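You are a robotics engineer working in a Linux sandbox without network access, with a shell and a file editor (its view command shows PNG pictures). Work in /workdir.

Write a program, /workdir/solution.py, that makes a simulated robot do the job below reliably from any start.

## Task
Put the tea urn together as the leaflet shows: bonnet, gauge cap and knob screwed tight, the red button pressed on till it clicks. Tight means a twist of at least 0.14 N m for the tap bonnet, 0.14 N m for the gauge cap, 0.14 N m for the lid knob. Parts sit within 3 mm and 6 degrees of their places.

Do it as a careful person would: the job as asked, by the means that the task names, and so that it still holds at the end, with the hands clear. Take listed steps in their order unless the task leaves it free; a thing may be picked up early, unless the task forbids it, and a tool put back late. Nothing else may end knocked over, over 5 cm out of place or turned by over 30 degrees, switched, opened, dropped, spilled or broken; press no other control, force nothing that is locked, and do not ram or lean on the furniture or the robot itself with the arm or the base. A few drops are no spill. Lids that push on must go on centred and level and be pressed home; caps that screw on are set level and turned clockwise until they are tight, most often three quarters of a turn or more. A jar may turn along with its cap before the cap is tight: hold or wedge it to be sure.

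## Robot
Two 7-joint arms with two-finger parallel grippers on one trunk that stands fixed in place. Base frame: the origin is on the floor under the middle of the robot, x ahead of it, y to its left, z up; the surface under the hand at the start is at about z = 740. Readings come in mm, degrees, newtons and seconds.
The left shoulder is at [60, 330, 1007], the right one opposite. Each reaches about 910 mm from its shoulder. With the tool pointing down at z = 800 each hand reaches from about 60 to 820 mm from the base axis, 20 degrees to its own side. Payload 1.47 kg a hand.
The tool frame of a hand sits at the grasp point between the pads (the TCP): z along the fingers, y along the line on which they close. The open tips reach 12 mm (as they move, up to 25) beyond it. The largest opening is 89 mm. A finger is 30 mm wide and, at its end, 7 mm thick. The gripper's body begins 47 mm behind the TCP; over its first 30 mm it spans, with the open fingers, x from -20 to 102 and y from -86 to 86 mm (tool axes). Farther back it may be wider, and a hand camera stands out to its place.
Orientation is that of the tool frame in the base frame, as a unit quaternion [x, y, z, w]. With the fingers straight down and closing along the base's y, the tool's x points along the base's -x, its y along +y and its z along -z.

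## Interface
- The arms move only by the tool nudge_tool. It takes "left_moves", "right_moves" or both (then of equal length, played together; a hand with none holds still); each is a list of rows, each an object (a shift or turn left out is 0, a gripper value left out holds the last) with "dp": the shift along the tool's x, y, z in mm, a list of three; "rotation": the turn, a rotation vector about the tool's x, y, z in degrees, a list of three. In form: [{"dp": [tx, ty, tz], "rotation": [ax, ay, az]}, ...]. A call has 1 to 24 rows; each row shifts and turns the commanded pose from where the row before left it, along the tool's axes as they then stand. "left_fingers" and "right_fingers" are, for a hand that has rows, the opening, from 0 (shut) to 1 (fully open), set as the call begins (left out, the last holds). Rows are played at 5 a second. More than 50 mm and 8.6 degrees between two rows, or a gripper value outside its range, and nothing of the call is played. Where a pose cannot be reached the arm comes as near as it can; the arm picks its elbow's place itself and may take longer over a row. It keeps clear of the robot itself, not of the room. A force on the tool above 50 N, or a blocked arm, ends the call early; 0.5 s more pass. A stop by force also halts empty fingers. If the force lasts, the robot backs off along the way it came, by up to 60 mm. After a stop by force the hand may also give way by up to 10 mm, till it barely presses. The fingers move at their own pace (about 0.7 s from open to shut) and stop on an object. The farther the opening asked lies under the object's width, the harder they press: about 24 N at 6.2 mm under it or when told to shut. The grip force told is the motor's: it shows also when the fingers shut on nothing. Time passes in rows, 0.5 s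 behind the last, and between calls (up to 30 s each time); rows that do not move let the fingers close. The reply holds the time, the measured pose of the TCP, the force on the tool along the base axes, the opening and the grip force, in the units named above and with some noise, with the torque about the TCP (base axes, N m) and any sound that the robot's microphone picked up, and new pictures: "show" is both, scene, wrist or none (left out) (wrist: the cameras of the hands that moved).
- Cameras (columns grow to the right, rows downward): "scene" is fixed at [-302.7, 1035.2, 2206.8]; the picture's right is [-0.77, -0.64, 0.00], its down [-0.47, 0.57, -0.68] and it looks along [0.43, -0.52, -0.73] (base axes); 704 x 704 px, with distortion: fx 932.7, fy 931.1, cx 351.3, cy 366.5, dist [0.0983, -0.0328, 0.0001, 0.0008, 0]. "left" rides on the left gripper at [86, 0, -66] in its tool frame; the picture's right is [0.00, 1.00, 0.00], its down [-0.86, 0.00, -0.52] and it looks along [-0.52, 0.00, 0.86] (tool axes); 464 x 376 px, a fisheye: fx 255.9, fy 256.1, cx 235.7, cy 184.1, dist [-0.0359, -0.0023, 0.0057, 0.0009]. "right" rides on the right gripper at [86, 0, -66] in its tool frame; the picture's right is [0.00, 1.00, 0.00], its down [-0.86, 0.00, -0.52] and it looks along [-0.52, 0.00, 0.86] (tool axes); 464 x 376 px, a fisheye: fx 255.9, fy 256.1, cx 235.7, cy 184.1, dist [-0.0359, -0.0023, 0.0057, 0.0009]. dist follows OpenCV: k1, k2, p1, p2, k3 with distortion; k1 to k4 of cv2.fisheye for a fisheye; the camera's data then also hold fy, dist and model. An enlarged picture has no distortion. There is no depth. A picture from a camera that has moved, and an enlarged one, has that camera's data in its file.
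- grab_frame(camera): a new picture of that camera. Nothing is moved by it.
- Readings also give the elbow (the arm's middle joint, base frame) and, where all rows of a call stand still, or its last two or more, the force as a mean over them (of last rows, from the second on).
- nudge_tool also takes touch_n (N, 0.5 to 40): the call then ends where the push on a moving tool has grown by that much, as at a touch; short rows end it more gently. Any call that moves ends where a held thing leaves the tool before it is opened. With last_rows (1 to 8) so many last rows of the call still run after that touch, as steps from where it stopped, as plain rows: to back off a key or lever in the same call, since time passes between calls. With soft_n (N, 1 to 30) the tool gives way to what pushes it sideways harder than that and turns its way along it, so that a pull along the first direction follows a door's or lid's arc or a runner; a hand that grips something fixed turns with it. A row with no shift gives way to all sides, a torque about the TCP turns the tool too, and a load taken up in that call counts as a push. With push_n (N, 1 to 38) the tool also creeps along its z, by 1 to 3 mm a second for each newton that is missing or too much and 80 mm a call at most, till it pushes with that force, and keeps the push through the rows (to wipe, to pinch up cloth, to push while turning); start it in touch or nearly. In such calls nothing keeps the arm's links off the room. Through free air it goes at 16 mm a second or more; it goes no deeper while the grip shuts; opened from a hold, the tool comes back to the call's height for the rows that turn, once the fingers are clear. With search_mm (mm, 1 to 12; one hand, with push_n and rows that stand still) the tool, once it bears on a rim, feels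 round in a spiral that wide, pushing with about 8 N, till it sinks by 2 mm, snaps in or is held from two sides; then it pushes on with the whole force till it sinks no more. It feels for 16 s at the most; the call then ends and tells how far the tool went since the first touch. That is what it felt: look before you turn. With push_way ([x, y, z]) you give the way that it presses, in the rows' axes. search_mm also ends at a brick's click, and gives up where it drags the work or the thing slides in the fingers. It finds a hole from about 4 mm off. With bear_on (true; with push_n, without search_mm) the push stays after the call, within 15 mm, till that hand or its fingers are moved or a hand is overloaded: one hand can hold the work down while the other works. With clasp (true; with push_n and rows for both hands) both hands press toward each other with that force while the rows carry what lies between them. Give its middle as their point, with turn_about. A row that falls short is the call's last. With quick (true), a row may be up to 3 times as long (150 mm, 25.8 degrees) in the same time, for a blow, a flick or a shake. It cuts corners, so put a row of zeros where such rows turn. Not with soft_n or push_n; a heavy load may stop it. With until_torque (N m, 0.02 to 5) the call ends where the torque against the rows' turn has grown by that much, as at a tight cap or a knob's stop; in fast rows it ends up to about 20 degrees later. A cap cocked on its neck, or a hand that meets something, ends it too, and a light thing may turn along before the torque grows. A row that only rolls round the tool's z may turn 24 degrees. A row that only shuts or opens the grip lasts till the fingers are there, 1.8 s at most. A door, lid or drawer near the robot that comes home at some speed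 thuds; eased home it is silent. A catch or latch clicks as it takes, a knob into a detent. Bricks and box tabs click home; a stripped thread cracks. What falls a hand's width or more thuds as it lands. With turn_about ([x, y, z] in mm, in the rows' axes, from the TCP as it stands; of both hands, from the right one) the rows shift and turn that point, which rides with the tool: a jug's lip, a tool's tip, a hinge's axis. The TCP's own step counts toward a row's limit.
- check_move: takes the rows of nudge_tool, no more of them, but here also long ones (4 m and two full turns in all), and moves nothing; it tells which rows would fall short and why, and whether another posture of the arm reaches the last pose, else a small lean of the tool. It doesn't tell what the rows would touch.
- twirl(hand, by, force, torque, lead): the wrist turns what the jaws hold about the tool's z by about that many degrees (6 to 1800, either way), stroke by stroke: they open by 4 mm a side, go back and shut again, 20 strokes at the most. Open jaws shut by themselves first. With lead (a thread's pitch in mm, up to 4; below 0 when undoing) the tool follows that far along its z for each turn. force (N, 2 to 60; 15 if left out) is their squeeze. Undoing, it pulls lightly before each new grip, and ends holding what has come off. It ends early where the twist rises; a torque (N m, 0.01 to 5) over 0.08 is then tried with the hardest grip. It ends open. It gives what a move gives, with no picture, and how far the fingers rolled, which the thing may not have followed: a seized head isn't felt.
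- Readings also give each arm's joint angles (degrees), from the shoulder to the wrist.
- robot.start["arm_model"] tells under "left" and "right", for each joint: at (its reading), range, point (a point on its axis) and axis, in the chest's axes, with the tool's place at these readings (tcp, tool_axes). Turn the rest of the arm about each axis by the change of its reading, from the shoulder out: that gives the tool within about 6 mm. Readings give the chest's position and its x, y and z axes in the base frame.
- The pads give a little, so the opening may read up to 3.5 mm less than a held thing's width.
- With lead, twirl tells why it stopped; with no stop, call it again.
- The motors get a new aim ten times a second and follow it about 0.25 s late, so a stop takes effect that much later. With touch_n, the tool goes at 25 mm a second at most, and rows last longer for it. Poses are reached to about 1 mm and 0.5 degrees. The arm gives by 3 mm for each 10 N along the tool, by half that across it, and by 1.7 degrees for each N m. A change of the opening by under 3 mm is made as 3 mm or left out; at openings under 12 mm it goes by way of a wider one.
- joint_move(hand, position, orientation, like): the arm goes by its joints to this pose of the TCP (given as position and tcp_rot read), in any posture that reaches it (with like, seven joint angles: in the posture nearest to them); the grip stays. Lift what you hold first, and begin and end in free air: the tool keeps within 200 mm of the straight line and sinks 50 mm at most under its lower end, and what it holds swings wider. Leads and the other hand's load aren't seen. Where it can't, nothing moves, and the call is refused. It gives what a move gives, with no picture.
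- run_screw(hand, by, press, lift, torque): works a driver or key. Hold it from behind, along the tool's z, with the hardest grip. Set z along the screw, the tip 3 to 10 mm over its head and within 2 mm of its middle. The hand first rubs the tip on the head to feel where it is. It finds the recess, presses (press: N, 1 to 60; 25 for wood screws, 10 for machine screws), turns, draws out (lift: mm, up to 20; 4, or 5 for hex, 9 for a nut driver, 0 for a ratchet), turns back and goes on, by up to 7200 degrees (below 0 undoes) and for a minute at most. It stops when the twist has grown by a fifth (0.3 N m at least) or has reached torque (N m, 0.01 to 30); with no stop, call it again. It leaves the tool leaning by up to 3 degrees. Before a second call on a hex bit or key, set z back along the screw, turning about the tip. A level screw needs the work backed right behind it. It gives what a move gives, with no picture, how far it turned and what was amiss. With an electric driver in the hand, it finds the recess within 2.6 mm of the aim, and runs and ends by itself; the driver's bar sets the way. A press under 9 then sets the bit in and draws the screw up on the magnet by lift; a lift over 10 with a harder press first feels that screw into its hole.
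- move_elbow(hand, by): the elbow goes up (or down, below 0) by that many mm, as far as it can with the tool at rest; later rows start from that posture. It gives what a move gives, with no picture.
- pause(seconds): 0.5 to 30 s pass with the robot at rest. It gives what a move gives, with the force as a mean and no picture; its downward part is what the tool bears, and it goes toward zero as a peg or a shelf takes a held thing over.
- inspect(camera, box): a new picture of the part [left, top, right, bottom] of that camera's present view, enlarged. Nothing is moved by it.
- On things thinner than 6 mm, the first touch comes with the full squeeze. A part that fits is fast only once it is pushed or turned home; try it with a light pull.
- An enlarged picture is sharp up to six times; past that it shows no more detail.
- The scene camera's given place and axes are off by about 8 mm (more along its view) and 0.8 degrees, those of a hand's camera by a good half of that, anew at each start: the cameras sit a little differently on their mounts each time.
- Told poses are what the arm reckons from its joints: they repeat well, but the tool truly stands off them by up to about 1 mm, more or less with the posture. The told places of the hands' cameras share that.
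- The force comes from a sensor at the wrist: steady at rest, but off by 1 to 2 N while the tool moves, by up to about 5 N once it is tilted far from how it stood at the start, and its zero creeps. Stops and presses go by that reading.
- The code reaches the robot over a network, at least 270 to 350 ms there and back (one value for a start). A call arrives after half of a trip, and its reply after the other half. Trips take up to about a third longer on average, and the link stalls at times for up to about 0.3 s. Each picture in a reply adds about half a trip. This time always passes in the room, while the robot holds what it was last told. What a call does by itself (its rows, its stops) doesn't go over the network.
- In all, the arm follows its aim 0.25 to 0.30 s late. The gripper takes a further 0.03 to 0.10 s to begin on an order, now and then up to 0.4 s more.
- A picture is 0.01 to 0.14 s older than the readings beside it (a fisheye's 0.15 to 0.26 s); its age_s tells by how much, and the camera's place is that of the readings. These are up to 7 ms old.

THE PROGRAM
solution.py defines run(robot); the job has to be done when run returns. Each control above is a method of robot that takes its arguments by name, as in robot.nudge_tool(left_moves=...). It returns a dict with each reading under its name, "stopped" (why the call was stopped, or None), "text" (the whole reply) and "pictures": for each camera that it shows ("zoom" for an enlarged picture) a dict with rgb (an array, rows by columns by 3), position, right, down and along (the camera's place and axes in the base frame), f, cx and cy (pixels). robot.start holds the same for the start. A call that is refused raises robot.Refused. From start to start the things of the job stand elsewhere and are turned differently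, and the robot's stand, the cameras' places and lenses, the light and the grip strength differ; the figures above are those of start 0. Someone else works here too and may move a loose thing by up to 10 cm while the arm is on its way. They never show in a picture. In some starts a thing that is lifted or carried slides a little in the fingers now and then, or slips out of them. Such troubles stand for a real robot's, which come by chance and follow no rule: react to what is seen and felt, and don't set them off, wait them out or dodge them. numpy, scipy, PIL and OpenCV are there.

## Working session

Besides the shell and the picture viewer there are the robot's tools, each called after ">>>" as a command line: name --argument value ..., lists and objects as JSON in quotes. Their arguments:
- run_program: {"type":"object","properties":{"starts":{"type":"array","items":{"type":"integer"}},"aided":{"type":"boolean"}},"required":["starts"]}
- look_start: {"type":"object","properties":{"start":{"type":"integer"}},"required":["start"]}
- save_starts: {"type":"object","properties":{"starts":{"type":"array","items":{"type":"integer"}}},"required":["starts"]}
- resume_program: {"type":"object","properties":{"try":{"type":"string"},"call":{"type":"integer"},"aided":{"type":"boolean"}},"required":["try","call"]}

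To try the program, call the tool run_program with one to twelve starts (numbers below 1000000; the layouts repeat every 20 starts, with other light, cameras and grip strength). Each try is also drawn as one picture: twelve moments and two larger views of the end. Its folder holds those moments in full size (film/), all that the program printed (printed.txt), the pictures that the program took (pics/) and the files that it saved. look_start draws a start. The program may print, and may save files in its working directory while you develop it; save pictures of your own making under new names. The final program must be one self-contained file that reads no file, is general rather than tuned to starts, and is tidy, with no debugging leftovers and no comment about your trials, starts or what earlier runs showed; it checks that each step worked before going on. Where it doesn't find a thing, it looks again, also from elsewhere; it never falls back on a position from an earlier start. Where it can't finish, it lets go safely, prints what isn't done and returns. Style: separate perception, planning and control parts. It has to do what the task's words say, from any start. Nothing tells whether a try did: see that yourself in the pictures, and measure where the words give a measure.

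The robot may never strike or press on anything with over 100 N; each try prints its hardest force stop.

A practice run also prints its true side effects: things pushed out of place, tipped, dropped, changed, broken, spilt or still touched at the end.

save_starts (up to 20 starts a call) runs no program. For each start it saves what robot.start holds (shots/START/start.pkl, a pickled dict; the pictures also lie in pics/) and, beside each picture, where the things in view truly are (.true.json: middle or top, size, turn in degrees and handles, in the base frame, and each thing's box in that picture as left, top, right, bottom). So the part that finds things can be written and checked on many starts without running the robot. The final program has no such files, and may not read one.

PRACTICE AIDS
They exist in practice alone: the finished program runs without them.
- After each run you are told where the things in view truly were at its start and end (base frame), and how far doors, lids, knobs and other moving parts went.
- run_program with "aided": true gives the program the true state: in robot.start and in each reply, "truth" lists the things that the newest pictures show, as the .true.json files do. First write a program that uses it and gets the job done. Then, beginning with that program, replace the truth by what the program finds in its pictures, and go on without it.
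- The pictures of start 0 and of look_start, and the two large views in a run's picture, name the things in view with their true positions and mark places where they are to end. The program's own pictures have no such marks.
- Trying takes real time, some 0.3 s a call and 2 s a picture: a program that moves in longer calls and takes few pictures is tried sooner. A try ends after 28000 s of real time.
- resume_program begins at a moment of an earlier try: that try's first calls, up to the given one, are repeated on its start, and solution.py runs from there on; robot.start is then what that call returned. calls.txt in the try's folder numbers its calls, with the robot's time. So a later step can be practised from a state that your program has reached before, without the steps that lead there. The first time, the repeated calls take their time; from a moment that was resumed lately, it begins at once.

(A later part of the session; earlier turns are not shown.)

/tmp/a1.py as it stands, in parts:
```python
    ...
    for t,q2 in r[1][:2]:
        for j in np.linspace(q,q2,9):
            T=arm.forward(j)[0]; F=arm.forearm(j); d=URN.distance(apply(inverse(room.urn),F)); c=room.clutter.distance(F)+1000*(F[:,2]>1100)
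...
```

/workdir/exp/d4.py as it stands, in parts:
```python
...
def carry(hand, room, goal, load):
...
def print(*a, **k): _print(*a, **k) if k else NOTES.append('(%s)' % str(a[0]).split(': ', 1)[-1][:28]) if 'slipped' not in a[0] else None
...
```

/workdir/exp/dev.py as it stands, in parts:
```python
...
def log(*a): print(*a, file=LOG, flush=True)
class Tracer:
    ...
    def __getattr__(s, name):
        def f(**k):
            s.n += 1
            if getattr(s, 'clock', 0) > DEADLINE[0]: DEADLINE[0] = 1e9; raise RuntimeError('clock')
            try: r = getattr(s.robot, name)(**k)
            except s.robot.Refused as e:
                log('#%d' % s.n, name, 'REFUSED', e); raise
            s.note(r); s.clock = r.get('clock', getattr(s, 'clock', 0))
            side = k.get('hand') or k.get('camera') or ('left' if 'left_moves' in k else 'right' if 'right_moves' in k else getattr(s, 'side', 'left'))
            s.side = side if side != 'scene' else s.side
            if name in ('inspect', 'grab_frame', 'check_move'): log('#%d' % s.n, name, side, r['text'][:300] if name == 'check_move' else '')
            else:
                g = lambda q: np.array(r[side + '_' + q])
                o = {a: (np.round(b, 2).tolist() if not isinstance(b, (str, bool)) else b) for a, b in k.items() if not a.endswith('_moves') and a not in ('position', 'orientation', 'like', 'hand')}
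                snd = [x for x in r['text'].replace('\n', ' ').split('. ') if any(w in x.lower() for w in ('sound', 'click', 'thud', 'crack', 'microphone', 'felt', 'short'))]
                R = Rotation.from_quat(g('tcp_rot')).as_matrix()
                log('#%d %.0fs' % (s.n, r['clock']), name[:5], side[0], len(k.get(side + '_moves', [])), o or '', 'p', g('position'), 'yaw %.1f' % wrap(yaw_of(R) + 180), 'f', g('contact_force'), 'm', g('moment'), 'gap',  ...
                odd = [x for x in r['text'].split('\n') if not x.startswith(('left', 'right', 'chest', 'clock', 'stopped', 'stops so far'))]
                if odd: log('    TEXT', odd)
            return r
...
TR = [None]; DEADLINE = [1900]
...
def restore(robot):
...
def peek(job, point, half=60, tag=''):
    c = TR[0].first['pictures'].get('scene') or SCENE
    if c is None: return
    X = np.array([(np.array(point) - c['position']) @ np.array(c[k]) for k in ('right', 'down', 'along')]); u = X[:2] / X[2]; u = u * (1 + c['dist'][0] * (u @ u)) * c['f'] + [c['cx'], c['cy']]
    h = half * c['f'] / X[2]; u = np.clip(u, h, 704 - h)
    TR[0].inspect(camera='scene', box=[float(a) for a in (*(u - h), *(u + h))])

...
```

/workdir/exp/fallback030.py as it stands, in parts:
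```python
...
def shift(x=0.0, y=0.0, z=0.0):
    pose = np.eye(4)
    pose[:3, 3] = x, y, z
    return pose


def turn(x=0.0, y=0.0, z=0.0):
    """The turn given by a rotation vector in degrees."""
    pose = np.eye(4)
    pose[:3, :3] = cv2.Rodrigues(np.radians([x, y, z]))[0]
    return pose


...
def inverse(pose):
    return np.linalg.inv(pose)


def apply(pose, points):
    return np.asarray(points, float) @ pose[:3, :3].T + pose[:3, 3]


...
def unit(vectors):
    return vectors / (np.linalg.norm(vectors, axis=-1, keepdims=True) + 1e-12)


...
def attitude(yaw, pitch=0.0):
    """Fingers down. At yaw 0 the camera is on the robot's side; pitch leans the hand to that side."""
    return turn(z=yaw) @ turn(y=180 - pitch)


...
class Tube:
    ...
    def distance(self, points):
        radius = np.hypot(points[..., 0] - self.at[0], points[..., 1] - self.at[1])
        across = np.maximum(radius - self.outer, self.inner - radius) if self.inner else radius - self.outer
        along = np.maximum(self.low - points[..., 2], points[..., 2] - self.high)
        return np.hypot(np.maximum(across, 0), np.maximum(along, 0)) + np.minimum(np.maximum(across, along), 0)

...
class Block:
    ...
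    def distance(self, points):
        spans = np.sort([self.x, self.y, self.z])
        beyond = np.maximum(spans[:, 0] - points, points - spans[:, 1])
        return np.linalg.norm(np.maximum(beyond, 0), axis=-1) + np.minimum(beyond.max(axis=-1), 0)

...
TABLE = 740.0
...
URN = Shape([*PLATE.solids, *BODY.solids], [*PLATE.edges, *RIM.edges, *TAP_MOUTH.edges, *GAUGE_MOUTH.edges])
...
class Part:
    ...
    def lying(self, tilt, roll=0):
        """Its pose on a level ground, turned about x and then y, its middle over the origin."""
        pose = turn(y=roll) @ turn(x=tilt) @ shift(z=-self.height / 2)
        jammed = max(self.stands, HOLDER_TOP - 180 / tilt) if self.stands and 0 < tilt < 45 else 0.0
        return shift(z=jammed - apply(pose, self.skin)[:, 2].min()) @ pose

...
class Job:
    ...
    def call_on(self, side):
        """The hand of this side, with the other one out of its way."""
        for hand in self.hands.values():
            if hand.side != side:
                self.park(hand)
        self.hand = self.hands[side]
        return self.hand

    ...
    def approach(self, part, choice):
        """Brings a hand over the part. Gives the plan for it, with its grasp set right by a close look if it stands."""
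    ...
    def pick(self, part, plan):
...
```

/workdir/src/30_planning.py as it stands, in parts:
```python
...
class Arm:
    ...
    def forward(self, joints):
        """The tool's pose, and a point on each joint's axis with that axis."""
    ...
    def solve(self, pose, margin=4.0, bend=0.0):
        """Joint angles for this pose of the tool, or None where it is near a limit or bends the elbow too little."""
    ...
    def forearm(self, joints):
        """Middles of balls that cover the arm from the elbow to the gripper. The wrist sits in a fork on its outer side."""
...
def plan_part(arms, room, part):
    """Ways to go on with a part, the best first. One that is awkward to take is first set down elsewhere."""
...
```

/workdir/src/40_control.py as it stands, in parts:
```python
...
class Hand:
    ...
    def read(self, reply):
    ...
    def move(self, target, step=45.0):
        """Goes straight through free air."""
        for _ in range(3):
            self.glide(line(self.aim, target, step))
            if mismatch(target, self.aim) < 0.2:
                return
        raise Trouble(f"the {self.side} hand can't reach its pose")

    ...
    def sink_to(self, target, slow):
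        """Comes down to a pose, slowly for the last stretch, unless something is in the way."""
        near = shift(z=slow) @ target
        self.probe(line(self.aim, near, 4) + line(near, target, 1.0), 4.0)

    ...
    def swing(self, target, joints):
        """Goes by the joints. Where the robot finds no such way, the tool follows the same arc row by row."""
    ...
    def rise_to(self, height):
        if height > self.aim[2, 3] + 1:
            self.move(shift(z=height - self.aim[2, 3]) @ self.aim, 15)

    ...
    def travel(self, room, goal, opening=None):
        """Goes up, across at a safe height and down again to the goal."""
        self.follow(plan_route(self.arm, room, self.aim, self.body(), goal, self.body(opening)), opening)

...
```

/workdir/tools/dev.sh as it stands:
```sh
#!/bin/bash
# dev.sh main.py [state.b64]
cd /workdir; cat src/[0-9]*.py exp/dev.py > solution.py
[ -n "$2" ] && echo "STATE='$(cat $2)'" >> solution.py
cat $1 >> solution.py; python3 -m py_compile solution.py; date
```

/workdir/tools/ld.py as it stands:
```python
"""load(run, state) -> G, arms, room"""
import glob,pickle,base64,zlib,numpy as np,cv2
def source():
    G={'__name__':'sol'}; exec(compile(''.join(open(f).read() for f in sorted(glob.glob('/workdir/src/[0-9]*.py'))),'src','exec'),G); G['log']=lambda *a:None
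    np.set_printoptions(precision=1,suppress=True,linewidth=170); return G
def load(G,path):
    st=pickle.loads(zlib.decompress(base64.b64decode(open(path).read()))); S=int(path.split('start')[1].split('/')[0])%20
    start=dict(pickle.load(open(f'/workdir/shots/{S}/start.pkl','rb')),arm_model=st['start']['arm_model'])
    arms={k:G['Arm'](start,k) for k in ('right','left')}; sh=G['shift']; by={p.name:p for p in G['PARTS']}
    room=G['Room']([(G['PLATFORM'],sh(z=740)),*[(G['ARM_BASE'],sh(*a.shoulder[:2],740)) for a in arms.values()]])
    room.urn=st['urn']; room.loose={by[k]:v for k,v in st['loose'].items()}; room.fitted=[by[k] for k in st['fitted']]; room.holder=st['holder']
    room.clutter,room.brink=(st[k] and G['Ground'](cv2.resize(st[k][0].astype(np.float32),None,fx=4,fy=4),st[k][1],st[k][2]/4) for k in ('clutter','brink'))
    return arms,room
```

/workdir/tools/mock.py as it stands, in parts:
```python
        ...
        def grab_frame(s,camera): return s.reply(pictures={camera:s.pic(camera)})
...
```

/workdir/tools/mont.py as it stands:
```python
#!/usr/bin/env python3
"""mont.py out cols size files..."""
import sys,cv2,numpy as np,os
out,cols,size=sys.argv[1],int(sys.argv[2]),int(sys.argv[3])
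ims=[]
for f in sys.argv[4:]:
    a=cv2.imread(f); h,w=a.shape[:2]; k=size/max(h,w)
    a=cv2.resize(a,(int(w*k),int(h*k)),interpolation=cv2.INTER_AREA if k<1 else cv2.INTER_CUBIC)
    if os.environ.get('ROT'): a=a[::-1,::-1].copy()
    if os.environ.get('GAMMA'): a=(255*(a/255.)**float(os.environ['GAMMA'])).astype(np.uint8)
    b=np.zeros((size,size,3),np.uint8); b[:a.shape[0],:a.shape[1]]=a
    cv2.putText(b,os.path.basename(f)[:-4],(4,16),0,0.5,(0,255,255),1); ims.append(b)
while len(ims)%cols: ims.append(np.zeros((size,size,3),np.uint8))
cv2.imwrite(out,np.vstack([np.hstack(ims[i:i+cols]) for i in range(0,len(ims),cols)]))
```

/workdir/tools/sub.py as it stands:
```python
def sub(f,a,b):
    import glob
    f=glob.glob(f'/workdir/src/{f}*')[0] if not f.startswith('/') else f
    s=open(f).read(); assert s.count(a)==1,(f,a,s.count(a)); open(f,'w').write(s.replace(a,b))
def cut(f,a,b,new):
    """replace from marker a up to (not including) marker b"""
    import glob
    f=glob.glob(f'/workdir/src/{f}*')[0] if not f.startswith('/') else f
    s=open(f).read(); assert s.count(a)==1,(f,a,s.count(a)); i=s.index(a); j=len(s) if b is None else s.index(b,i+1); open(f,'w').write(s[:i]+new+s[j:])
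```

```bash
cd /workdir && python3 - <<'E'
exec(open('tools/sub.py').read())
sub('/workdir/exp/dev.py',"'gap', g('finger_gap'), g('finger_force'),","'gap', g('finger_gap'), g('finger_force'), 'q', *g('joint angles').round().astype(int),")
E
cat > exp/e9.py <<'E'

def run(robot):
    global SCENE
    SCENE = robot.start['pictures']['scene']
    job = restore(robot); room = job.room; p = TAP_BUTTON; TR[0].n = 0
    for hand in job.hands.values(): hand.rise_to(TABLE + 390)
    pose = shift(663.22, .75, 740.5) @ turn(z=-160.5) @ p.lying(91); room.loose[p] = pose
    pl = [pl for pl in plan_part(job.arms, room, p) if pl.side == 'left'][0]; del room.loose[p]
    hand = job.call_on('left')
    hand.travel(room, shift(z=60) @ pl.grasp, opening=33)
    hand.sink_to(pl.grasp, 4); hand.rise_to(hand.aim[2, 3] + 60)
    TR[0].grab_frame(camera='scene')
    try: hand.carry(room, shift(z=60) @ pl.release, apply(inverse(pl.in_part), p.skin))
    except Trouble as t: print(t)
    TR[0].grab_frame(camera='scene'); peek(job, (600, 80, 1000), 220)
    F = hand.arm.forearm(hand.joints); log(np.c_[F, URN.distance(apply(inverse(room.urn), F)), room.clutter.distance(F)])
    hand.rise_to(TABLE + 330)
E
bash tools/dev.sh exp/e9.py runs/031_start24/state_070_surveyed.b64
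```

```text
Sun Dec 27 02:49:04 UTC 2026
```

>>> run_program --starts '[24]' --aided true

```text
start 24: the program ran to its end; ended at 62 s after 32 calls; force stops 0; side effects: none; picture: runs/032_start24/film.png
truly, at the start (base frame, mm): drip pan middle [535.0, 420.0, 750.0], turned -94.0 degrees; drip grid middle [535.0, 511.0, 753.0], turned -51.0 degrees; tap plunger middle [245.0, 148.0, 763.0], turned -160.0 degrees; tap spring middle [508.0, -418.0, 746.0], turned 137.0 degrees; gauge tube middle [564.0, -474.0, 822.0], turned -94.0 degrees; pump stem middle [606.0, 285.0, 801.0], turned 154.0 degrees; leaf basket middle [525.0, 175.0, 762.0], turned -90.0 degrees; white filter disc middle [390.0, 423.0, 756.0], turned 134.0 degrees; water spreader middle [337.0, 193.0, 748.0], turned -82.0 degrees; sealing ring middle [335.0, -485.0, 745.0], turned -96.0 degrees; urn lid middle [420.0, -282.0, 759.0], turned -93.0 degrees; tap bonnet middle [246.0, -288.0, 748.0], turned -18.0 degrees; red tap button middle [542.0, -295.0, 747.0], turned 149.0 degrees; gauge cap middle [667.0, -303.0, 754.0], turned -156.0 degrees; lid knob middle [591.0, -177.0, 751.0], turned -97.0 degrees; tea urn middle [410.0, -18.0, 868.0], turned -90.0 degrees
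truly, at the end (base frame, mm): drip pan middle [535.0, 420.0, 750.0], turned -94.0 degrees; drip grid middle [535.0, 511.0, 753.0], turned -51.0 degrees; tap plunger middle [245.0, 148.0, 763.0], turned -160.0 degrees; tap spring middle [508.0, -418.0, 746.0], turned 137.0 degrees; gauge tube middle [564.0, -474.0, 822.0], turned -94.0 degrees; pump stem middle [606.0, 285.0, 801.0], turned 154.0 degrees; leaf basket middle [525.0, 175.0, 762.0], turned -90.0 degrees; white filter disc middle [390.0, 423.0, 756.0], turned 134.0 degrees; water spreader middle [337.0, 193.0, 748.0], turned -82.0 degrees; sealing ring middle [335.0, -485.0, 745.0], turned -96.0 degrees; urn lid middle [420.0, -282.0, 759.0], turned -93.0 degrees; tap bonnet middle [246.0, -288.0, 748.0], turned -18.0 degrees; red tap button middle [542.0, -295.0, 747.0], turned 149.0 degrees; gauge cap middle [667.0, -303.0, 754.0], turned -156.0 degrees; lid knob middle [591.0, -177.0, 751.0], turned -97.0 degrees; tea urn middle [410.0, -18.0, 868.0], turned -90.0 degrees
```

```bash
cd /workdir && cut -c1-230 runs/032_start24/log.txt | sed 's/ f \[.*\] gap/ gap/' | head -70; ls runs/032_start24/pics
```

```text
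#1 1s nudge r 2  p [ 404.7 -224.5 1130.1] yaw 0.1 gap 88.9 0.0 q 78 -33 -42 110 -21 95 -141 
#2 3s nudge l 3  p [ 378.1  103.1 1129.8] yaw 0.1 gap 88.9 0.1 q 46 -16 -9 106 -2 89 -142 
#3 8s joint r 0  p [ 290.4 -519.9 1110.1] yaw -89.9 gap 88.9 0.1 q -36 -34 -2 124 -1 90 -128 
#4 14s joint l 0  p [ 616.6   44.7 1060.4] yaw -70.5 gap 88.9 0.1 q 29 41 -2 43 -2 99 137 
#5 16s nudge l 1 {'left_fingers': 0.37} p [ 616.6   44.7 1060.4] yaw -70.5 gap 32.8 0.0 q 29 41 -2 43 -2 99 137 
#6 18s nudge l 1  p [ 628.1   35.  1033.2] yaw -70.5 gap 32.8 0.0 q 29 44 -2 43 -1 97 137 
#7 19s nudge l 1  p [ 639.1   24.3 1006.8] yaw -70.5 gap 32.8 0.1 q 30 48 -2 40 -1 95 138 
#8 20s pause l 0 {'seconds': 0.5} p [ 639.3   24.8 1004.2] yaw -70.5 gap 32.8 0.0 q 30 48 -2 40 -1 95 138 
#9 22s nudge l 1  p [650.9  15.2 974.5] yaw -70.5 gap 32.8 0.1 q 30 53 -2 36 -1 94 138 
#10 23s nudge l 1  p [649.9  14.8 946.5] yaw -70.5 gap 32.8 0.2 q 30 50 -2 47 -1 87 138 
#11 24s nudge l 1  p [661.9   5.  920.5] yaw -70.5 gap 32.8 0.1 q 30 56 -2 40 -1 87 138 
#12 26s pause l 0 {'seconds': 0.5} p [661.9   5.  920.4] yaw -70.5 gap 32.8 0.1 q 30 56 -2 40 -1 87 138 
#13 28s nudge l 1  p [661.8   4.9 914.6] yaw -70.5 gap 32.8 0.0 q 30 56 -2 41 -1 86 138 
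#14 29s pause l 0 {'seconds': 0.5} p [661.8   4.9 914.2] yaw -70.5 gap 32.8 0.2 q 30 56 -2 41 -1 86 138 
#15 30s nudge l 1  p [661.4   5.6 917. ] yaw -70.5 gap 32.8 0.1 q 30 56 -2 41 -1 86 138 
#16 31s nudge l 1  p [661.5   5.3 889. ] yaw -70.5 gap 32.8 0.2 q 30 55 -2 47 -1 81 138 
#17 32s nudge l 1  p [661.4   5.4 860.2] yaw -70.5 gap 32.8 0.1 q 30 55 -2 51 -1 77 139 
#18 34s nudge l 1  p [662.4   4.8 835.3] yaw -70.5 gap 32.8 0.1 q 29 56 0 54 -3 73 140 
#19 35s pause l 0 {'seconds': 0.5} p [661.5   5.2 831.9] yaw -70.5 gap 32.8 0.0 q 29 56 0 54 -3 73 140 
#20 40s nudge l 19 {'touch_n': 4.0} p [661.3   5.  771.9] yaw -70.5 gap 32.8 0.1 q 29 60 0 57 -3 66 140 
#21 41s nudge l 4  p [661.3   5.2 832. ] yaw -70.5 gap 32.8 0.1 q 30 56 -1 54 -2 73 139 
#22 grab_frame scene 
   carrying ['197/172', '197/171', '80/184', '178/198', '85/200']
   nearest 171
#23 44s nudge l 1  p [661.2   5.4 859.6] yaw -70.5 gap 32.8 0.1 q 30 55 -1 52 -2 76 139 
#24 46s joint l 0  p [627.9 -46.6 966.1] yaw -117.1 gap 32.8 0.0 q 26 48 1 49 19 84 88 
#25 47s joint l 0  p [623.6 -56.8 966.9] yaw -129.0 gap 32.8 0.0 q 26 46 1 54 24 80 75 
#26 50s joint l 0  p [625.6 -78.8 855. ] yaw -178.7 gap 32.8 0.1 q 25 44 0 81 57 54 -6 
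#27 53s joint l 0  p [648.2 -48.3 954.2] yaw 163.9 gap 32.8 0.1 q 22 30 2 95 77 44 -66 
#28 55s joint l 0  p [652.7  13.  851.2] yaw 120.4 gap 32.8 0.0 q 21 33 1 106 110 35 -135 
#29 56s nudge l 1  p [652.4  13.2 826.4] yaw 120.5 gap 32.8 0.1 q 21 36 1 106 113 36 -139 
#30 grab_frame scene 
#31 inspect scene 
[[ 258.97  252.89 1214.33  327.46  120.  ]
 [ 302.4   235.74 1218.15  302.66  120.  ]
 [ 345.82  218.59 1221.98  282.74  120.  ]
 [ 345.82  218.59 1221.98  282.74  120.  ]
 [ 369.05  209.19 1190.8   246.61  120.  ]
 [ 392.28  199.78 1159.62  211.35  120.  ]
 [ 392.28  199.78 1159.62  211.35  120.  ]
 [ 415.51  190.38 1128.45  177.29  120.  ]
 [ 438.73  180.97 1097.27  145.04  120.  ]
 [ 438.73  180.97 1097.27  145.04  120.  ]
 [ 436.72  169.88 1054.21  108.32  120.  ]
 [ 434.71  158.8  1011.15   79.87  120.  ]
 [ 434.71  158.8  1011.15   79.87  120.  ]
 [ 452.13  151.75  987.77   68.45  120.  ]
 [ 469.55  144.69  964.38   61.62  120.  ]
 [ 469.55  144.69  964.38   61.62  120.  ]
 [ 495.24  147.97  982.53   68.64  120.  ]
 [ 520.93  151.26 1000.68   80.2   120.  ]
 [ 520.93  151.26 1000.68   80.2   120.  ]
 [ 523.77  189.79  982.44  116.77  120.  ]
 [ 526.62  228.33  964.2   154.44  120.  ]
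 [ 526.62  228.33  964.2   154.44  120.  ]
 [ 541.97  201.84  947.25  135.99  120.  ]
 [ 557.33  175.34  930.31  123.02  112.25]]
#32 61s nudge l 17  p [ 653.1   12.5 1069.9] yaw 120.5 gap 32.8 0.0 q 23 12 -1 104 78 33 -95 
000_left.json
000_left.png
000_right.json
000_right.png
000_scene.json
000_scene.png
028_scene.json
028_scene.png
038_scene.json
038_scene.png
039_zoom.json
039_zoom.png
```

```bash
cd /workdir && sed -i 's/peek(job, (600, 80, 1000), 220)/peek(job, (600, 50, 1000), 220); TR[0].grab_frame(camera="right")/' exp/e9.py && sed -i "s/    hand = job.call_on('left')/    hand = job.call_on('left'); other = job.hands['right']; T = shift(520, -430, 1060) @ attitude(-110, -65); other.swing(T, other.arm.solve(T, 0.0)) if other.arm.solve(T, 0.0) is not None else print('no')/" exp/e9.py && python3 - <<'E'
import sys; sys.path.insert(0,'/workdir/tools')
from ld import *
G=source(); globals().update({k:v for k,v in G.items() if k!='__name__'})
arms,room=load(G,'/workdir/runs/031_start24/state_587_surveyed.b64')
for yaw in range(-180,180,30):
  for pitch in (-60,-45,45,60):
    T=shift(620,-430,1000)@attitude(yaw,pitch); cam=apply(T,(86,0,-66)); ax=T[:3,:3]@np.array([-.52,0,.86]); d=unit(np.array([600,60,1000])-cam)
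    q=arms['right'].solve(T,2.)
    if q is not None and ax@d>.6: print(yaw,pitch,ax@d,q)
E
```

```text
-90 -60 0.6571813304810622 [ -30.6   39.6    0.    69.7   50.4  104.5 -122.9]
30 60 0.6051103952779683 [-21.5   1.7   0.  125.9  84.3  42.9  65.6]
60 45 0.865773089725407 [-25.7  14.4   0.  102.8  49.4  68.3  72.8]
60 60 0.8943081681814211 [-30.3  17.2   0.  104.9  63.8  74.8  61.4]
90 45 0.9693025555712027 [-26.6  32.7   0.   73.9  39.5  95.8  59.5]
90 60 1.0031618332881727 [-30.6  39.6   0.   69.6  50.4 104.5  57.1]
```

```bash
cd /workdir && cat > exp/e9.py <<'E'

def run(robot):
    global SCENE
    SCENE = robot.start['pictures']['scene']
    job = restore(robot); room = job.room; p = TAP_BUTTON; TR[0].n = 0
    for hand in job.hands.values(): hand.rise_to(TABLE + 390)
    pose = shift(663.22, .75, 740.5) @ turn(z=-160.5) @ p.lying(91); room.loose[p] = pose
    pl = [pl for pl in plan_part(job.arms, room, p) if pl.side == 'left'][0]; del room.loose[p]
    hand = job.call_on('left')
    job.hands['right'].travel(room, shift(640, -400, 1060) @ attitude(90, 45))
    hand.travel(room, shift(z=60) @ pl.grasp, opening=33)
    q = np.array([25.7, 47.2, 0., 78.3, 52.3, 54.9, 7.2])
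    try: hand.swing(hand.arm.forward(q)[0], q)
    except Trouble as t: print(t)
    TR[0].grab_frame(camera='scene'); peek(job, (600, 50, 1000), 220); TR[0].grab_frame(camera="right")
    F = hand.arm.forearm(hand.joints); log(np.c_[F, URN.distance(apply(inverse(room.urn), F)), room.clutter.distance(F)])
    hand.rise_to(TABLE + 230)
E
bash tools/dev.sh exp/e9.py runs/031_start24/state_070_surveyed.b64
```

```text
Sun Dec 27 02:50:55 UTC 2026
```

>>> run_program --starts '[24]' --aided true

```text
start 24: the program ran to its end; ended at 43 s after 22 calls; force stops 0; side effects: none; picture: runs/033_start24/film.png
truly, at the start (base frame, mm): drip pan middle [535.0, 420.0, 750.0], turned -94.0 degrees; drip grid middle [535.0, 511.0, 753.0], turned -51.0 degrees; tap plunger middle [245.0, 148.0, 763.0], turned -160.0 degrees; tap spring middle [508.0, -418.0, 746.0], turned 137.0 degrees; gauge tube middle [564.0, -474.0, 822.0], turned -94.0 degrees; pump stem middle [606.0, 285.0, 801.0], turned 154.0 degrees; leaf basket middle [525.0, 175.0, 762.0], turned -90.0 degrees; white filter disc middle [390.0, 423.0, 756.0], turned 134.0 degrees; water spreader middle [337.0, 193.0, 748.0], turned -82.0 degrees; sealing ring middle [335.0, -485.0, 745.0], turned -96.0 degrees; urn lid middle [420.0, -282.0, 759.0], turned -93.0 degrees; tap bonnet middle [246.0, -288.0, 748.0], turned -18.0 degrees; red tap button middle [542.0, -295.0, 747.0], turned 149.0 degrees; gauge cap middle [667.0, -303.0, 754.0], turned -156.0 degrees; lid knob middle [591.0, -177.0, 751.0], turned -97.0 degrees; tea urn middle [410.0, -18.0, 868.0], turned -90.0 degrees
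truly, at the end (base frame, mm): drip pan middle [535.0, 420.0, 750.0], turned -94.0 degrees; drip grid middle [535.0, 511.0, 753.0], turned -51.0 degrees; tap plunger middle [245.0, 148.0, 763.0], turned -160.0 degrees; tap spring middle [508.0, -418.0, 746.0], turned 137.0 degrees; gauge tube middle [564.0, -474.0, 822.0], turned -94.0 degrees; pump stem middle [606.0, 285.0, 801.0], turned 154.0 degrees; leaf basket middle [525.0, 175.0, 762.0], turned -90.0 degrees; white filter disc middle [390.0, 423.0, 756.0], turned 134.0 degrees; water spreader middle [337.0, 193.0, 748.0], turned -82.0 degrees; sealing ring middle [335.0, -485.0, 745.0], turned -96.0 degrees; urn lid middle [420.0, -282.0, 759.0], turned -93.0 degrees; tap bonnet middle [246.0, -288.0, 748.0], turned -18.0 degrees; red tap button middle [542.0, -295.0, 747.0], turned 149.0 degrees; gauge cap middle [667.0, -303.0, 754.0], turned -156.0 degrees; lid knob middle [591.0, -177.0, 751.0], turned -97.0 degrees; tea urn middle [410.0, -18.0, 868.0], turned -90.0 degrees
```

```bash
cd /workdir && cut -c1-260 runs/033_start24/log.txt | sed 's/ f \[.*\] gap/ gap/' | tail -36; ls runs/033_start24/pics; python3 tools/mont.py view/a.png 2 700 runs/033_start24/pics/*zoom.png $(ls runs/033_start24/pics/*right.png | tail -1)
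```

```text
#11 27s nudge l 1  p [650.8  15.2 974.3] yaw -70.7 gap 32.8 0.0 q 30 54 -2 34 -2 95 138 
#12 29s nudge l 1  p [651.   15.3 946.1] yaw -70.7 gap 32.8 0.1 q 30 50 -2 46 -1 87 138 
#13 30s nudge l 1  p [662.6   4.5 921.2] yaw -70.7 gap 32.8 0.0 q 30 56 -2 39 -1 88 138 
#14 31s pause l 0 {'seconds': 0.5} p [662.1   4.9 917.4] yaw -70.7 gap 32.8 0.1 q 30 57 -2 39 -1 88 138 
#15 33s nudge l 1  p [662.    5.  888.6] yaw -70.7 gap 32.8 0.0 q 30 56 -2 46 -1 82 138 
#16 34s nudge l 1  p [662.1   5.4 860.1] yaw -70.7 gap 32.8 0.1 q 30 56 -2 50 -1 77 139 
#17 35s nudge l 1  p [661.8   5.  831.6] yaw -70.7 gap 32.8 0.0 q 30 57 -2 53 -1 74 139 
#18 39s joint l 0  p [623.2 -79.6 834.7] yaw -172.6 gap 32.8 0.0 q 26 48 -1 78 52 56 7 
#19 grab_frame scene 
#20 inspect scene 
#21 grab_frame right 
[[ 285.96  220.06 1166.27  263.68  120.  ]
 [ 325.42  200.99 1182.82  248.71  120.  ]
 [ 364.88  181.92 1199.36  241.31  120.  ]
 [ 364.88  181.92 1199.36  241.31  120.  ]
 [ 394.47  168.04 1176.3   209.07  120.  ]
 [ 424.07  154.17 1153.24  178.64  120.  ]
 [ 424.07  154.17 1153.24  178.64  120.  ]
 [ 453.66  140.3  1130.18  150.38  120.  ]
 [ 483.25  126.43 1107.12  124.56  120.  ]
 [ 483.25  126.43 1107.12  124.56  120.  ]
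 [ 505.09  134.98 1069.29   97.95  120.  ]
 [ 526.93  143.54 1031.46   85.16  120.  ]
 [ 526.93  143.54 1031.46   85.16  120.  ]
 [ 549.13  133.14 1014.17   80.21  118.88]
 [ 571.32  122.73  996.87   82.49  101.38]
 [ 571.32  122.73  996.87   82.49  101.38]
 [ 575.99   98.94 1017.17   73.84  106.83]
 [ 580.65   75.14 1037.47   74.9   112.38]
 [ 580.65   75.14 1037.47   74.9   112.38]
 [ 619.69   91.96 1041.79  112.95   68.5 ]
 [ 658.73  108.78 1046.11  153.41   24.28]
 [ 658.73  108.78 1046.11  153.41   24.28]
 [ 654.41   85.75 1020.11  132.34   48.  ]
 [ 650.08   62.73  994.1   116.83   70.95]]
#22 43s nudge l 10  p [623.  -79.1 970.5] yaw -172.4 gap 32.8 0.0 q 26 38 -2 73 47 66 19 
000_left.json
000_left.png
000_right.json
000_right.png
000_scene.json
000_scene.png
025_scene.json
025_scene.png
026_zoom.json
026_zoom.png
027_right.json
027_right.png
```

View /workdir/view/a.png

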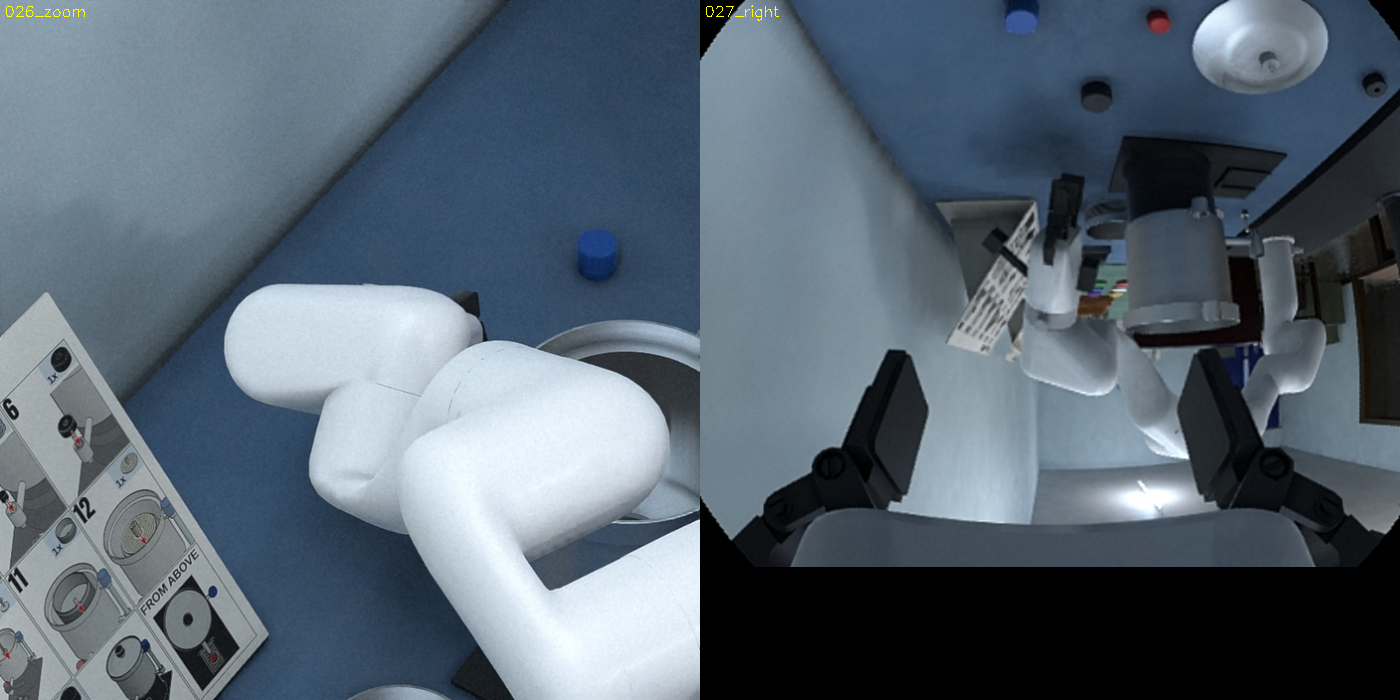

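```bash
cd /workdir && sed -n '1104,1116p' runs/031_start24/log.txt | cut -c1-120;  python3 tools/mont.py view/a.png 2 700 runs/031_start24/film/10_1461s.png runs/033_start24/pics/025_scene.png
```

```text
#804 1456s joint l 0  p [ 616.7   45.5 1060.3] yaw -70.7 f [-0.3  0.2 -0.3] m [-0.05 -0.04  0.02] gap 88.9 0.2 
#805 1457s nudge l 1 {'left_fingers': 0.37} p [ 616.9   45.3 1060.2] yaw -70.4 f [0.2 0.2 0. ] m [-0.06  0.02  0.02] gap
#806 1459s nudge l 1  p [ 628.5   35.2 1032.5] yaw -70.3 f [-0.2  0.1 -0.6] m [-0.04 -0.02  0.02] gap 32.8 0.1 
#807 1460s nudge l 1  p [ 639.4   24.8 1007.1] yaw -70.4 f [-0.4 -0.2  1. ] m [-0.01 -0.04  0.02] gap 32.8 0.0 
#808 1461s pause l 0 {'seconds': 0.5} p [ 639.    25.4 1003.9] yaw -70.3 f [ 0.  -0.2 -0.3] m [0.   0.01 0.02] gap 32.8 
#809 1462s nudge l 1  p [649.7  14.8 974.6] yaw -70.3 f [ 0.   0.7 -1.2] m [-0.11  0.    0.02] gap 32.8 0.1 
#810 1464s nudge l 1  p [649.8  15.  946.3] yaw -70.3 f [-0.3 -0.3 -0.8] m [ 0.03 -0.05  0.03] gap 32.8 0.0 
#811 1465s nudge l 1  p [662.1   5.1 921.8] yaw -70.4 f [0.6 0.1 0.8] m [-0.06  0.1   0.03] gap 32.8 0.1 
#812 1466s pause l 0 {'seconds': 0.5} p [661.5   5.1 918.2] yaw -70.4 f [ 0.   0.  -0.1] m [-0.03  0.01  0.03] gap 32.8 
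#813 1467s nudge l 1  p [661.3   5.6 888.8] yaw -70.3 f [-0.2  0.1 -0.6] m [-0.04 -0.01  0.03] gap 32.8 0.1 
#814 1468s nudge l 1  p [661.1   5.5 860.3] yaw -70.3 f [-0.5 -0.7 -0.4] m [ 0.08 -0.07  0.02] gap 32.8 0.1 
#815 1470s nudge l 1  p [661.    5.5 831.7] yaw -70.3 f [-0.2  0.2 -0.6] m [-0.04 -0.03  0.01] gap 32.8 0.0 
#816 1475s nudge l 18 {'touch_n': 4.0} p [661.5   5.2 771.8] yaw -70.4 f [ 0.   0.3 -0.4] m [-0.06  0.01  0.03] gap 32.8
```

View /workdir/view/a.png

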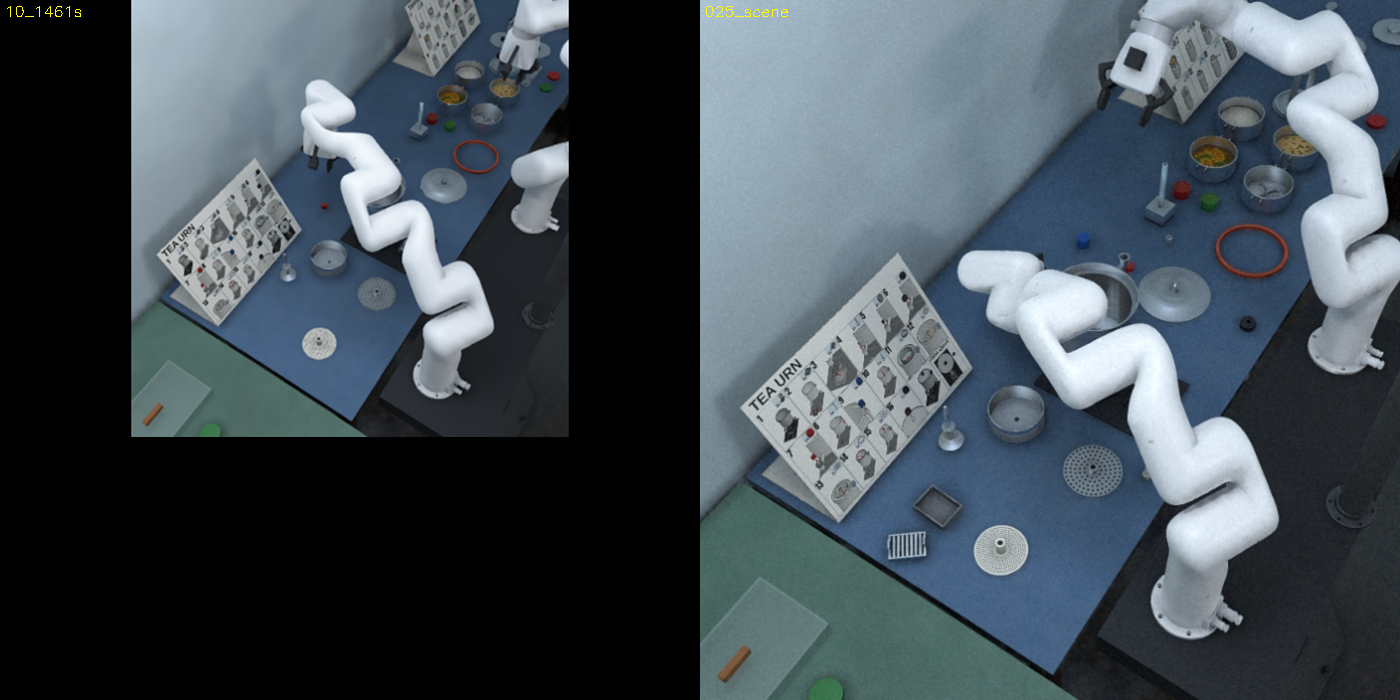

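```bash
cd /workdir && sed -i "s/^for (x,y,yaw,side,want,stop) in .*/for (x,y,yaw,side,want,stop) in [(661.55,-.08,20.3,'right',(6,51),(650.2,5.3,829.3))]:/; s/np.linspace(q,q2,9)/np.linspace(q,q2,13)/" /tmp/a1.py && python3 /tmp/a1.py
```

```text
right pitch 16 -> 41 yaw 110 -> -90 4.641301310205225 25.497971604135113 [660.  -12.9 769.9] [ 0.   0.7 -0.8]
right pitch 6 -> 51 yaw 110 -> -90 4.863774182173032 26.0119555907658 [660.  -11.7 769.1] [ 0.   0.8 -0.6]
[array([660. , -11.7, 829.1])]
[664.3  -7.6 830.6] yaw 110 pitch 6 [26.2 51.6  0.  63.   6.6 64.9 93.2] fore 109 [ 600.4  -54.6 1076.5] clut 120 [ 576.5 -136.4 1094.9]
[658.5  -4.7 826.6] yaw 125 pitch 10 [25.3 51.   0.  64.9 11.5 64.1 75.6] fore 108 [ 602.   -64.3 1071.6] clut 120 [ 574.8 -145.8 1086.5]
[653.6  -2.  823.7] yaw 140 pitch 15 [24.5 50.5  0.  66.9 16.4 63.3 58.1] fore 108 [ 603.2  -74.1 1066.7] clut 120 [ 572.4 -154.8 1078.3]
[649.7   0.4 821.8] yaw 155 pitch 19 [23.6 49.9  0.  68.8 21.3 62.5 40.5] fore 109 [ 604.2  -84.1 1061.8] clut 120 [ 535.4 -150.4 1096. ]
[646.9   2.4 820.8] yaw 169 pitch 23 [22.7 49.3  0.  70.7 26.2 61.7 22.9] fore 111 [ 604.8  -94.1 1056.9] clut 120 [ 534.  -158.5 1090.7]
[645.1   3.8 820.6] yaw -178 pitch 27 [21.8 48.7  0.  72.7 31.2 60.8  5.4] fore 113 [ 605.1 -104.2 1052. ] clut 120 [ 532.2 -166.3 1085.7]
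[644.5   4.5 821. ] yaw -166 pitch 31 [ 20.9  48.2   0.   74.6  36.1  60.  -12.2] fore 115 [ 605.  -114.4 1047.1] clut 120 [ 530.1 -174.  1080.8]
[644.9   4.4 821.9] yaw -155 pitch 35 [ 20.   47.6   0.   76.5  41.   59.2 -29.8] fore 119 [ 604.5 -124.7 1042.2] clut 120 [ 527.5 -181.5 1076.1]
[646.2   3.3 823.2] yaw -145 pitch 38 [ 19.2  47.    0.   78.5  45.9  58.4 -47.3] fore 118 [ 524.7 -188.8 1071.5] clut 120 [ 524.7 -188.8 1071.5]
[648.6   1.3 824.6] yaw -135 pitch 42 [ 18.3  46.5   0.   80.4  50.8  57.6 -64.9] fore 119 [ 521.6 -195.8 1067.2] clut 120 [ 521.6 -195.8 1067.2]
[651.7  -1.8 826.2] yaw -124 pitch 45 [ 17.4  45.9   0.   82.4  55.7  56.8 -82.4] fore 119 [ 518.2 -202.7 1063.1] clut 120 [ 518.2 -202.7 1063.1]
[655.5  -6.2 827.7] yaw -109 pitch 48 [  16.5   45.3    0.    84.3   60.6   55.9 -100. ] fore 121 [ 514.6 -209.3 1059.2] clut 120 [ 499.6 -199.7 1100. ]
[660.  -11.7 829.1] yaw -90 pitch 51 [  15.6   44.7    0.    86.2   65.5   55.1 -117.6] fore 121 [ 523.5 -224.  1013.7] clut 120 [ 498.1 -207.5 1097.4]
right pitch 16 -> 58 yaw 110 -> -90 4.636231097836209 27.694560831227527 [660.  -15.4 767.4] [ 0.   0.8 -0.5]
```

```bash
cd /workdir && cat > exp/e9.py <<'E'

def run(robot):
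    global SCENE
    SCENE = robot.start['pictures']['scene']
    job = restore(robot); room = job.room; TR[0].n = 0
    for hand in job.hands.values(): hand.rise_to(TABLE + 390)
    for part, q0, q1 in ((TAP_BUTTON, [26.2, 51.6, 0., 63., 6.6, 64.9, 93.2], [15.6, 44.7, 0., 86.2, 65.5, 55.1, -117.6]), (TAP_PLUNGER, [29.2, 56.1, 0., 54.1, -2.8, 72.9, 139.6], [25.7, 47.2, 0., 78.3, 52.3, 54.9, 7.2])):
        plan = job.approach(part, 0); job.pick(part, plan); hand = job.hand; q0, q1 = np.array(q0), np.array(q1)
        T = hand.arm.forward(q0)[0]
        hand.travel(room, T)
        hand.sink_to(shift(z=-25) @ T, 4); hand.rise_to(T[2, 3]); hand.move(T)
        try: hand.swing(hand.arm.forward(q1)[0], q1)
        except Trouble as t: print(t)
        TR[0].grab_frame(camera='scene')
        hand.rise_to(TABLE + 230)
E
bash tools/dev.sh exp/e9.py runs/031_start24/state_070_surveyed.b64
```

```text
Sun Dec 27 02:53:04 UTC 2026
```

>>> run_program --starts '[24]' --aided true

```text
start 24: the program ran to its end; ended at 105 s after 58 calls; force stops 0; side effects: urn plunger is still touched; urn button is still touched; picture: runs/034_start24/film.png
truly, at the start (base frame, mm): drip pan middle [535.0, 420.0, 750.0], turned -94.0 degrees; drip grid middle [535.0, 511.0, 753.0], turned -51.0 degrees; tap plunger middle [245.0, 148.0, 763.0], turned -160.0 degrees; tap spring middle [508.0, -418.0, 746.0], turned 137.0 degrees; gauge tube middle [564.0, -474.0, 822.0], turned -94.0 degrees; pump stem middle [606.0, 285.0, 801.0], turned 154.0 degrees; leaf basket middle [525.0, 175.0, 762.0], turned -90.0 degrees; white filter disc middle [390.0, 423.0, 756.0], turned 134.0 degrees; water spreader middle [337.0, 193.0, 748.0], turned -82.0 degrees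; sealing ring middle [335.0, -485.0, 745.0], turned -96.0 degrees; urn lid middle [420.0, -282.0, 759.0], turned -93.0 degrees; tap bonnet middle [246.0, -288.0, 748.0], turned -18.0 degrees; red tap button middle [542.0, -295.0, 747.0], turned 149.0 degrees; gauge cap middle [667.0, -303.0, 754.0], turned -156.0 degrees; lid knob middle [591.0, -177.0, 751.0], turned -97.0 degrees; tea urn middle [410.0, -18.0, 868.0], turned -90.0 degrees
truly, at the end (base frame, mm): drip pan middle [535.0, 420.0, 750.0], turned -94.0 degrees; drip grid middle [535.0, 511.0, 753.0], turned -51.0 degrees; tap plunger middle [634.0, -82.0, 940.0], turned -81.0 degrees; tap spring middle [508.0, -418.0, 746.0], turned 137.0 degrees; gauge tube middle [564.0, -474.0, 822.0], turned -94.0 degrees; pump stem middle [606.0, 285.0, 801.0], turned 154.0 degrees; leaf basket middle [525.0, 175.0, 762.0], turned -90.0 degrees; white filter disc middle [390.0, 423.0, 756.0], turned 134.0 degrees; water spreader middle [337.0, 193.0, 748.0], turned -82.0 degrees; sealing ring middle [335.0, -485.0, 745.0], turned -96.0 degrees; urn lid middle [420.0, -282.0, 759.0], turned -93.0 degrees; tap bonnet middle [246.0, -288.0, 748.0], turned -18.0 degrees; red tap button middle [290.0, -517.0, 1087.0], turned -123.0 degrees; gauge cap middle [667.0, -303.0, 754.0], turned -156.0 degrees; lid knob middle [591.0, -177.0, 751.0], turned -97.0 degrees; tea urn middle [410.0, -18.0, 868.0], turned -90.0 degrees
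the right arm was stopped: stopped (right hand): the arm was blocked; the commanded pose is now the measured one
the left arm was stopped: stopped (left hand): the arm was blocked (forearm on something outside); the commanded pose is now the measured one
```

```bash
cd /workdir && cut -c1-260 runs/034_start24/log.txt | sed 's/ f \[.*\] gap/ gap/' | grep -B4 -A3 "blocked" | head -40; ls runs/034_start24/pics | tr '\n' ' '; python3 tools/mont.py view/a.png 2 700 $(ls runs/034_start24/pics/*scene.png | tail -2)
```

```text
#22 37s nudge r 1  p [664.3  -7.9 832.1] yaw 110.2 gap 21.8 21.1 q 26 52 0 63 7 65 93 
#23 40s nudge r 10 {'touch_n': 4.0} p [664.2  -8.1 806.6] yaw 110.2 gap 21.8 21.0 q 26 53 0 64 7 62 93 
#24 42s nudge r 2  p [664.7  -7.9 831.6] yaw 110.2 gap 21.8 20.6 q 26 52 0 63 7 65 93 
#25 44s nudge r 1  p [664.6  -8.  830.6] yaw 110.2 gap 21.8 20.1 q 26 52 0 63 7 65 93 
#26 46s joint r 0  p [647.2   3.  822.1] yaw 178.1 gap 21.8 21.4 q 46 42 -18 88 5 39 32 STOP (right hand): the arm was blocked; the commanded pose is now the measured one
    TEXT ['the right wrist leant on something, up to 26 N']
#27 grab_frame scene 
#28 50s nudge r 10  p [647.1   3.1 969.5] yaw 178.0 gap 21.8 20.3 q 46 33 -19 78 2 58 32 
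--
#52 92s nudge l 1  p [661.1   6.3 830.7] yaw -70.5 gap 8.2 20.7 q 30 56 -1 54 -2 73 139 
#53 95s nudge l 10 {'touch_n': 4.0} p [661.8   6.3 807.2] yaw -70.5 gap 8.2 20.9 q 30 58 -1 55 -2 70 139 
#54 97s nudge l 2  p [661.7   5.6 831.3] yaw -70.5 gap 8.2 20.7 q 30 56 -2 54 -2 73 139 
#55 98s nudge l 1  p [661.7   5.6 831.3] yaw -70.5 gap 8.2 20.9 q 30 56 -2 54 -2 73 139 
#56 102s joint l 0  p [626.8 -67.2 839.7] yaw -148.4 gap 8.2 20.5 q 32 39 0 92 40 33 35 STOP (left hand): the arm was blocked (forearm on something outside); the commanded pose is now
    TEXT ['the left forearm leant on something, up to 55 N', 'hardest press of base, trunk or arm so far: 43 N']
#57 grab_frame scene 
#58 105s nudge l 9  p [625.7 -68.2 969.3] yaw -148.4 gap 8.2 21.4 q 33 29 -4 86 32 47 46 
000_left.json 000_left.png 000_right.json 000_right.png 000_scene.json 000_scene.png 009_right.json 009_right.png 035_scene.json 035_scene.png 046_left.json 046_left.png 074_scene.json 074_scene.png 
```

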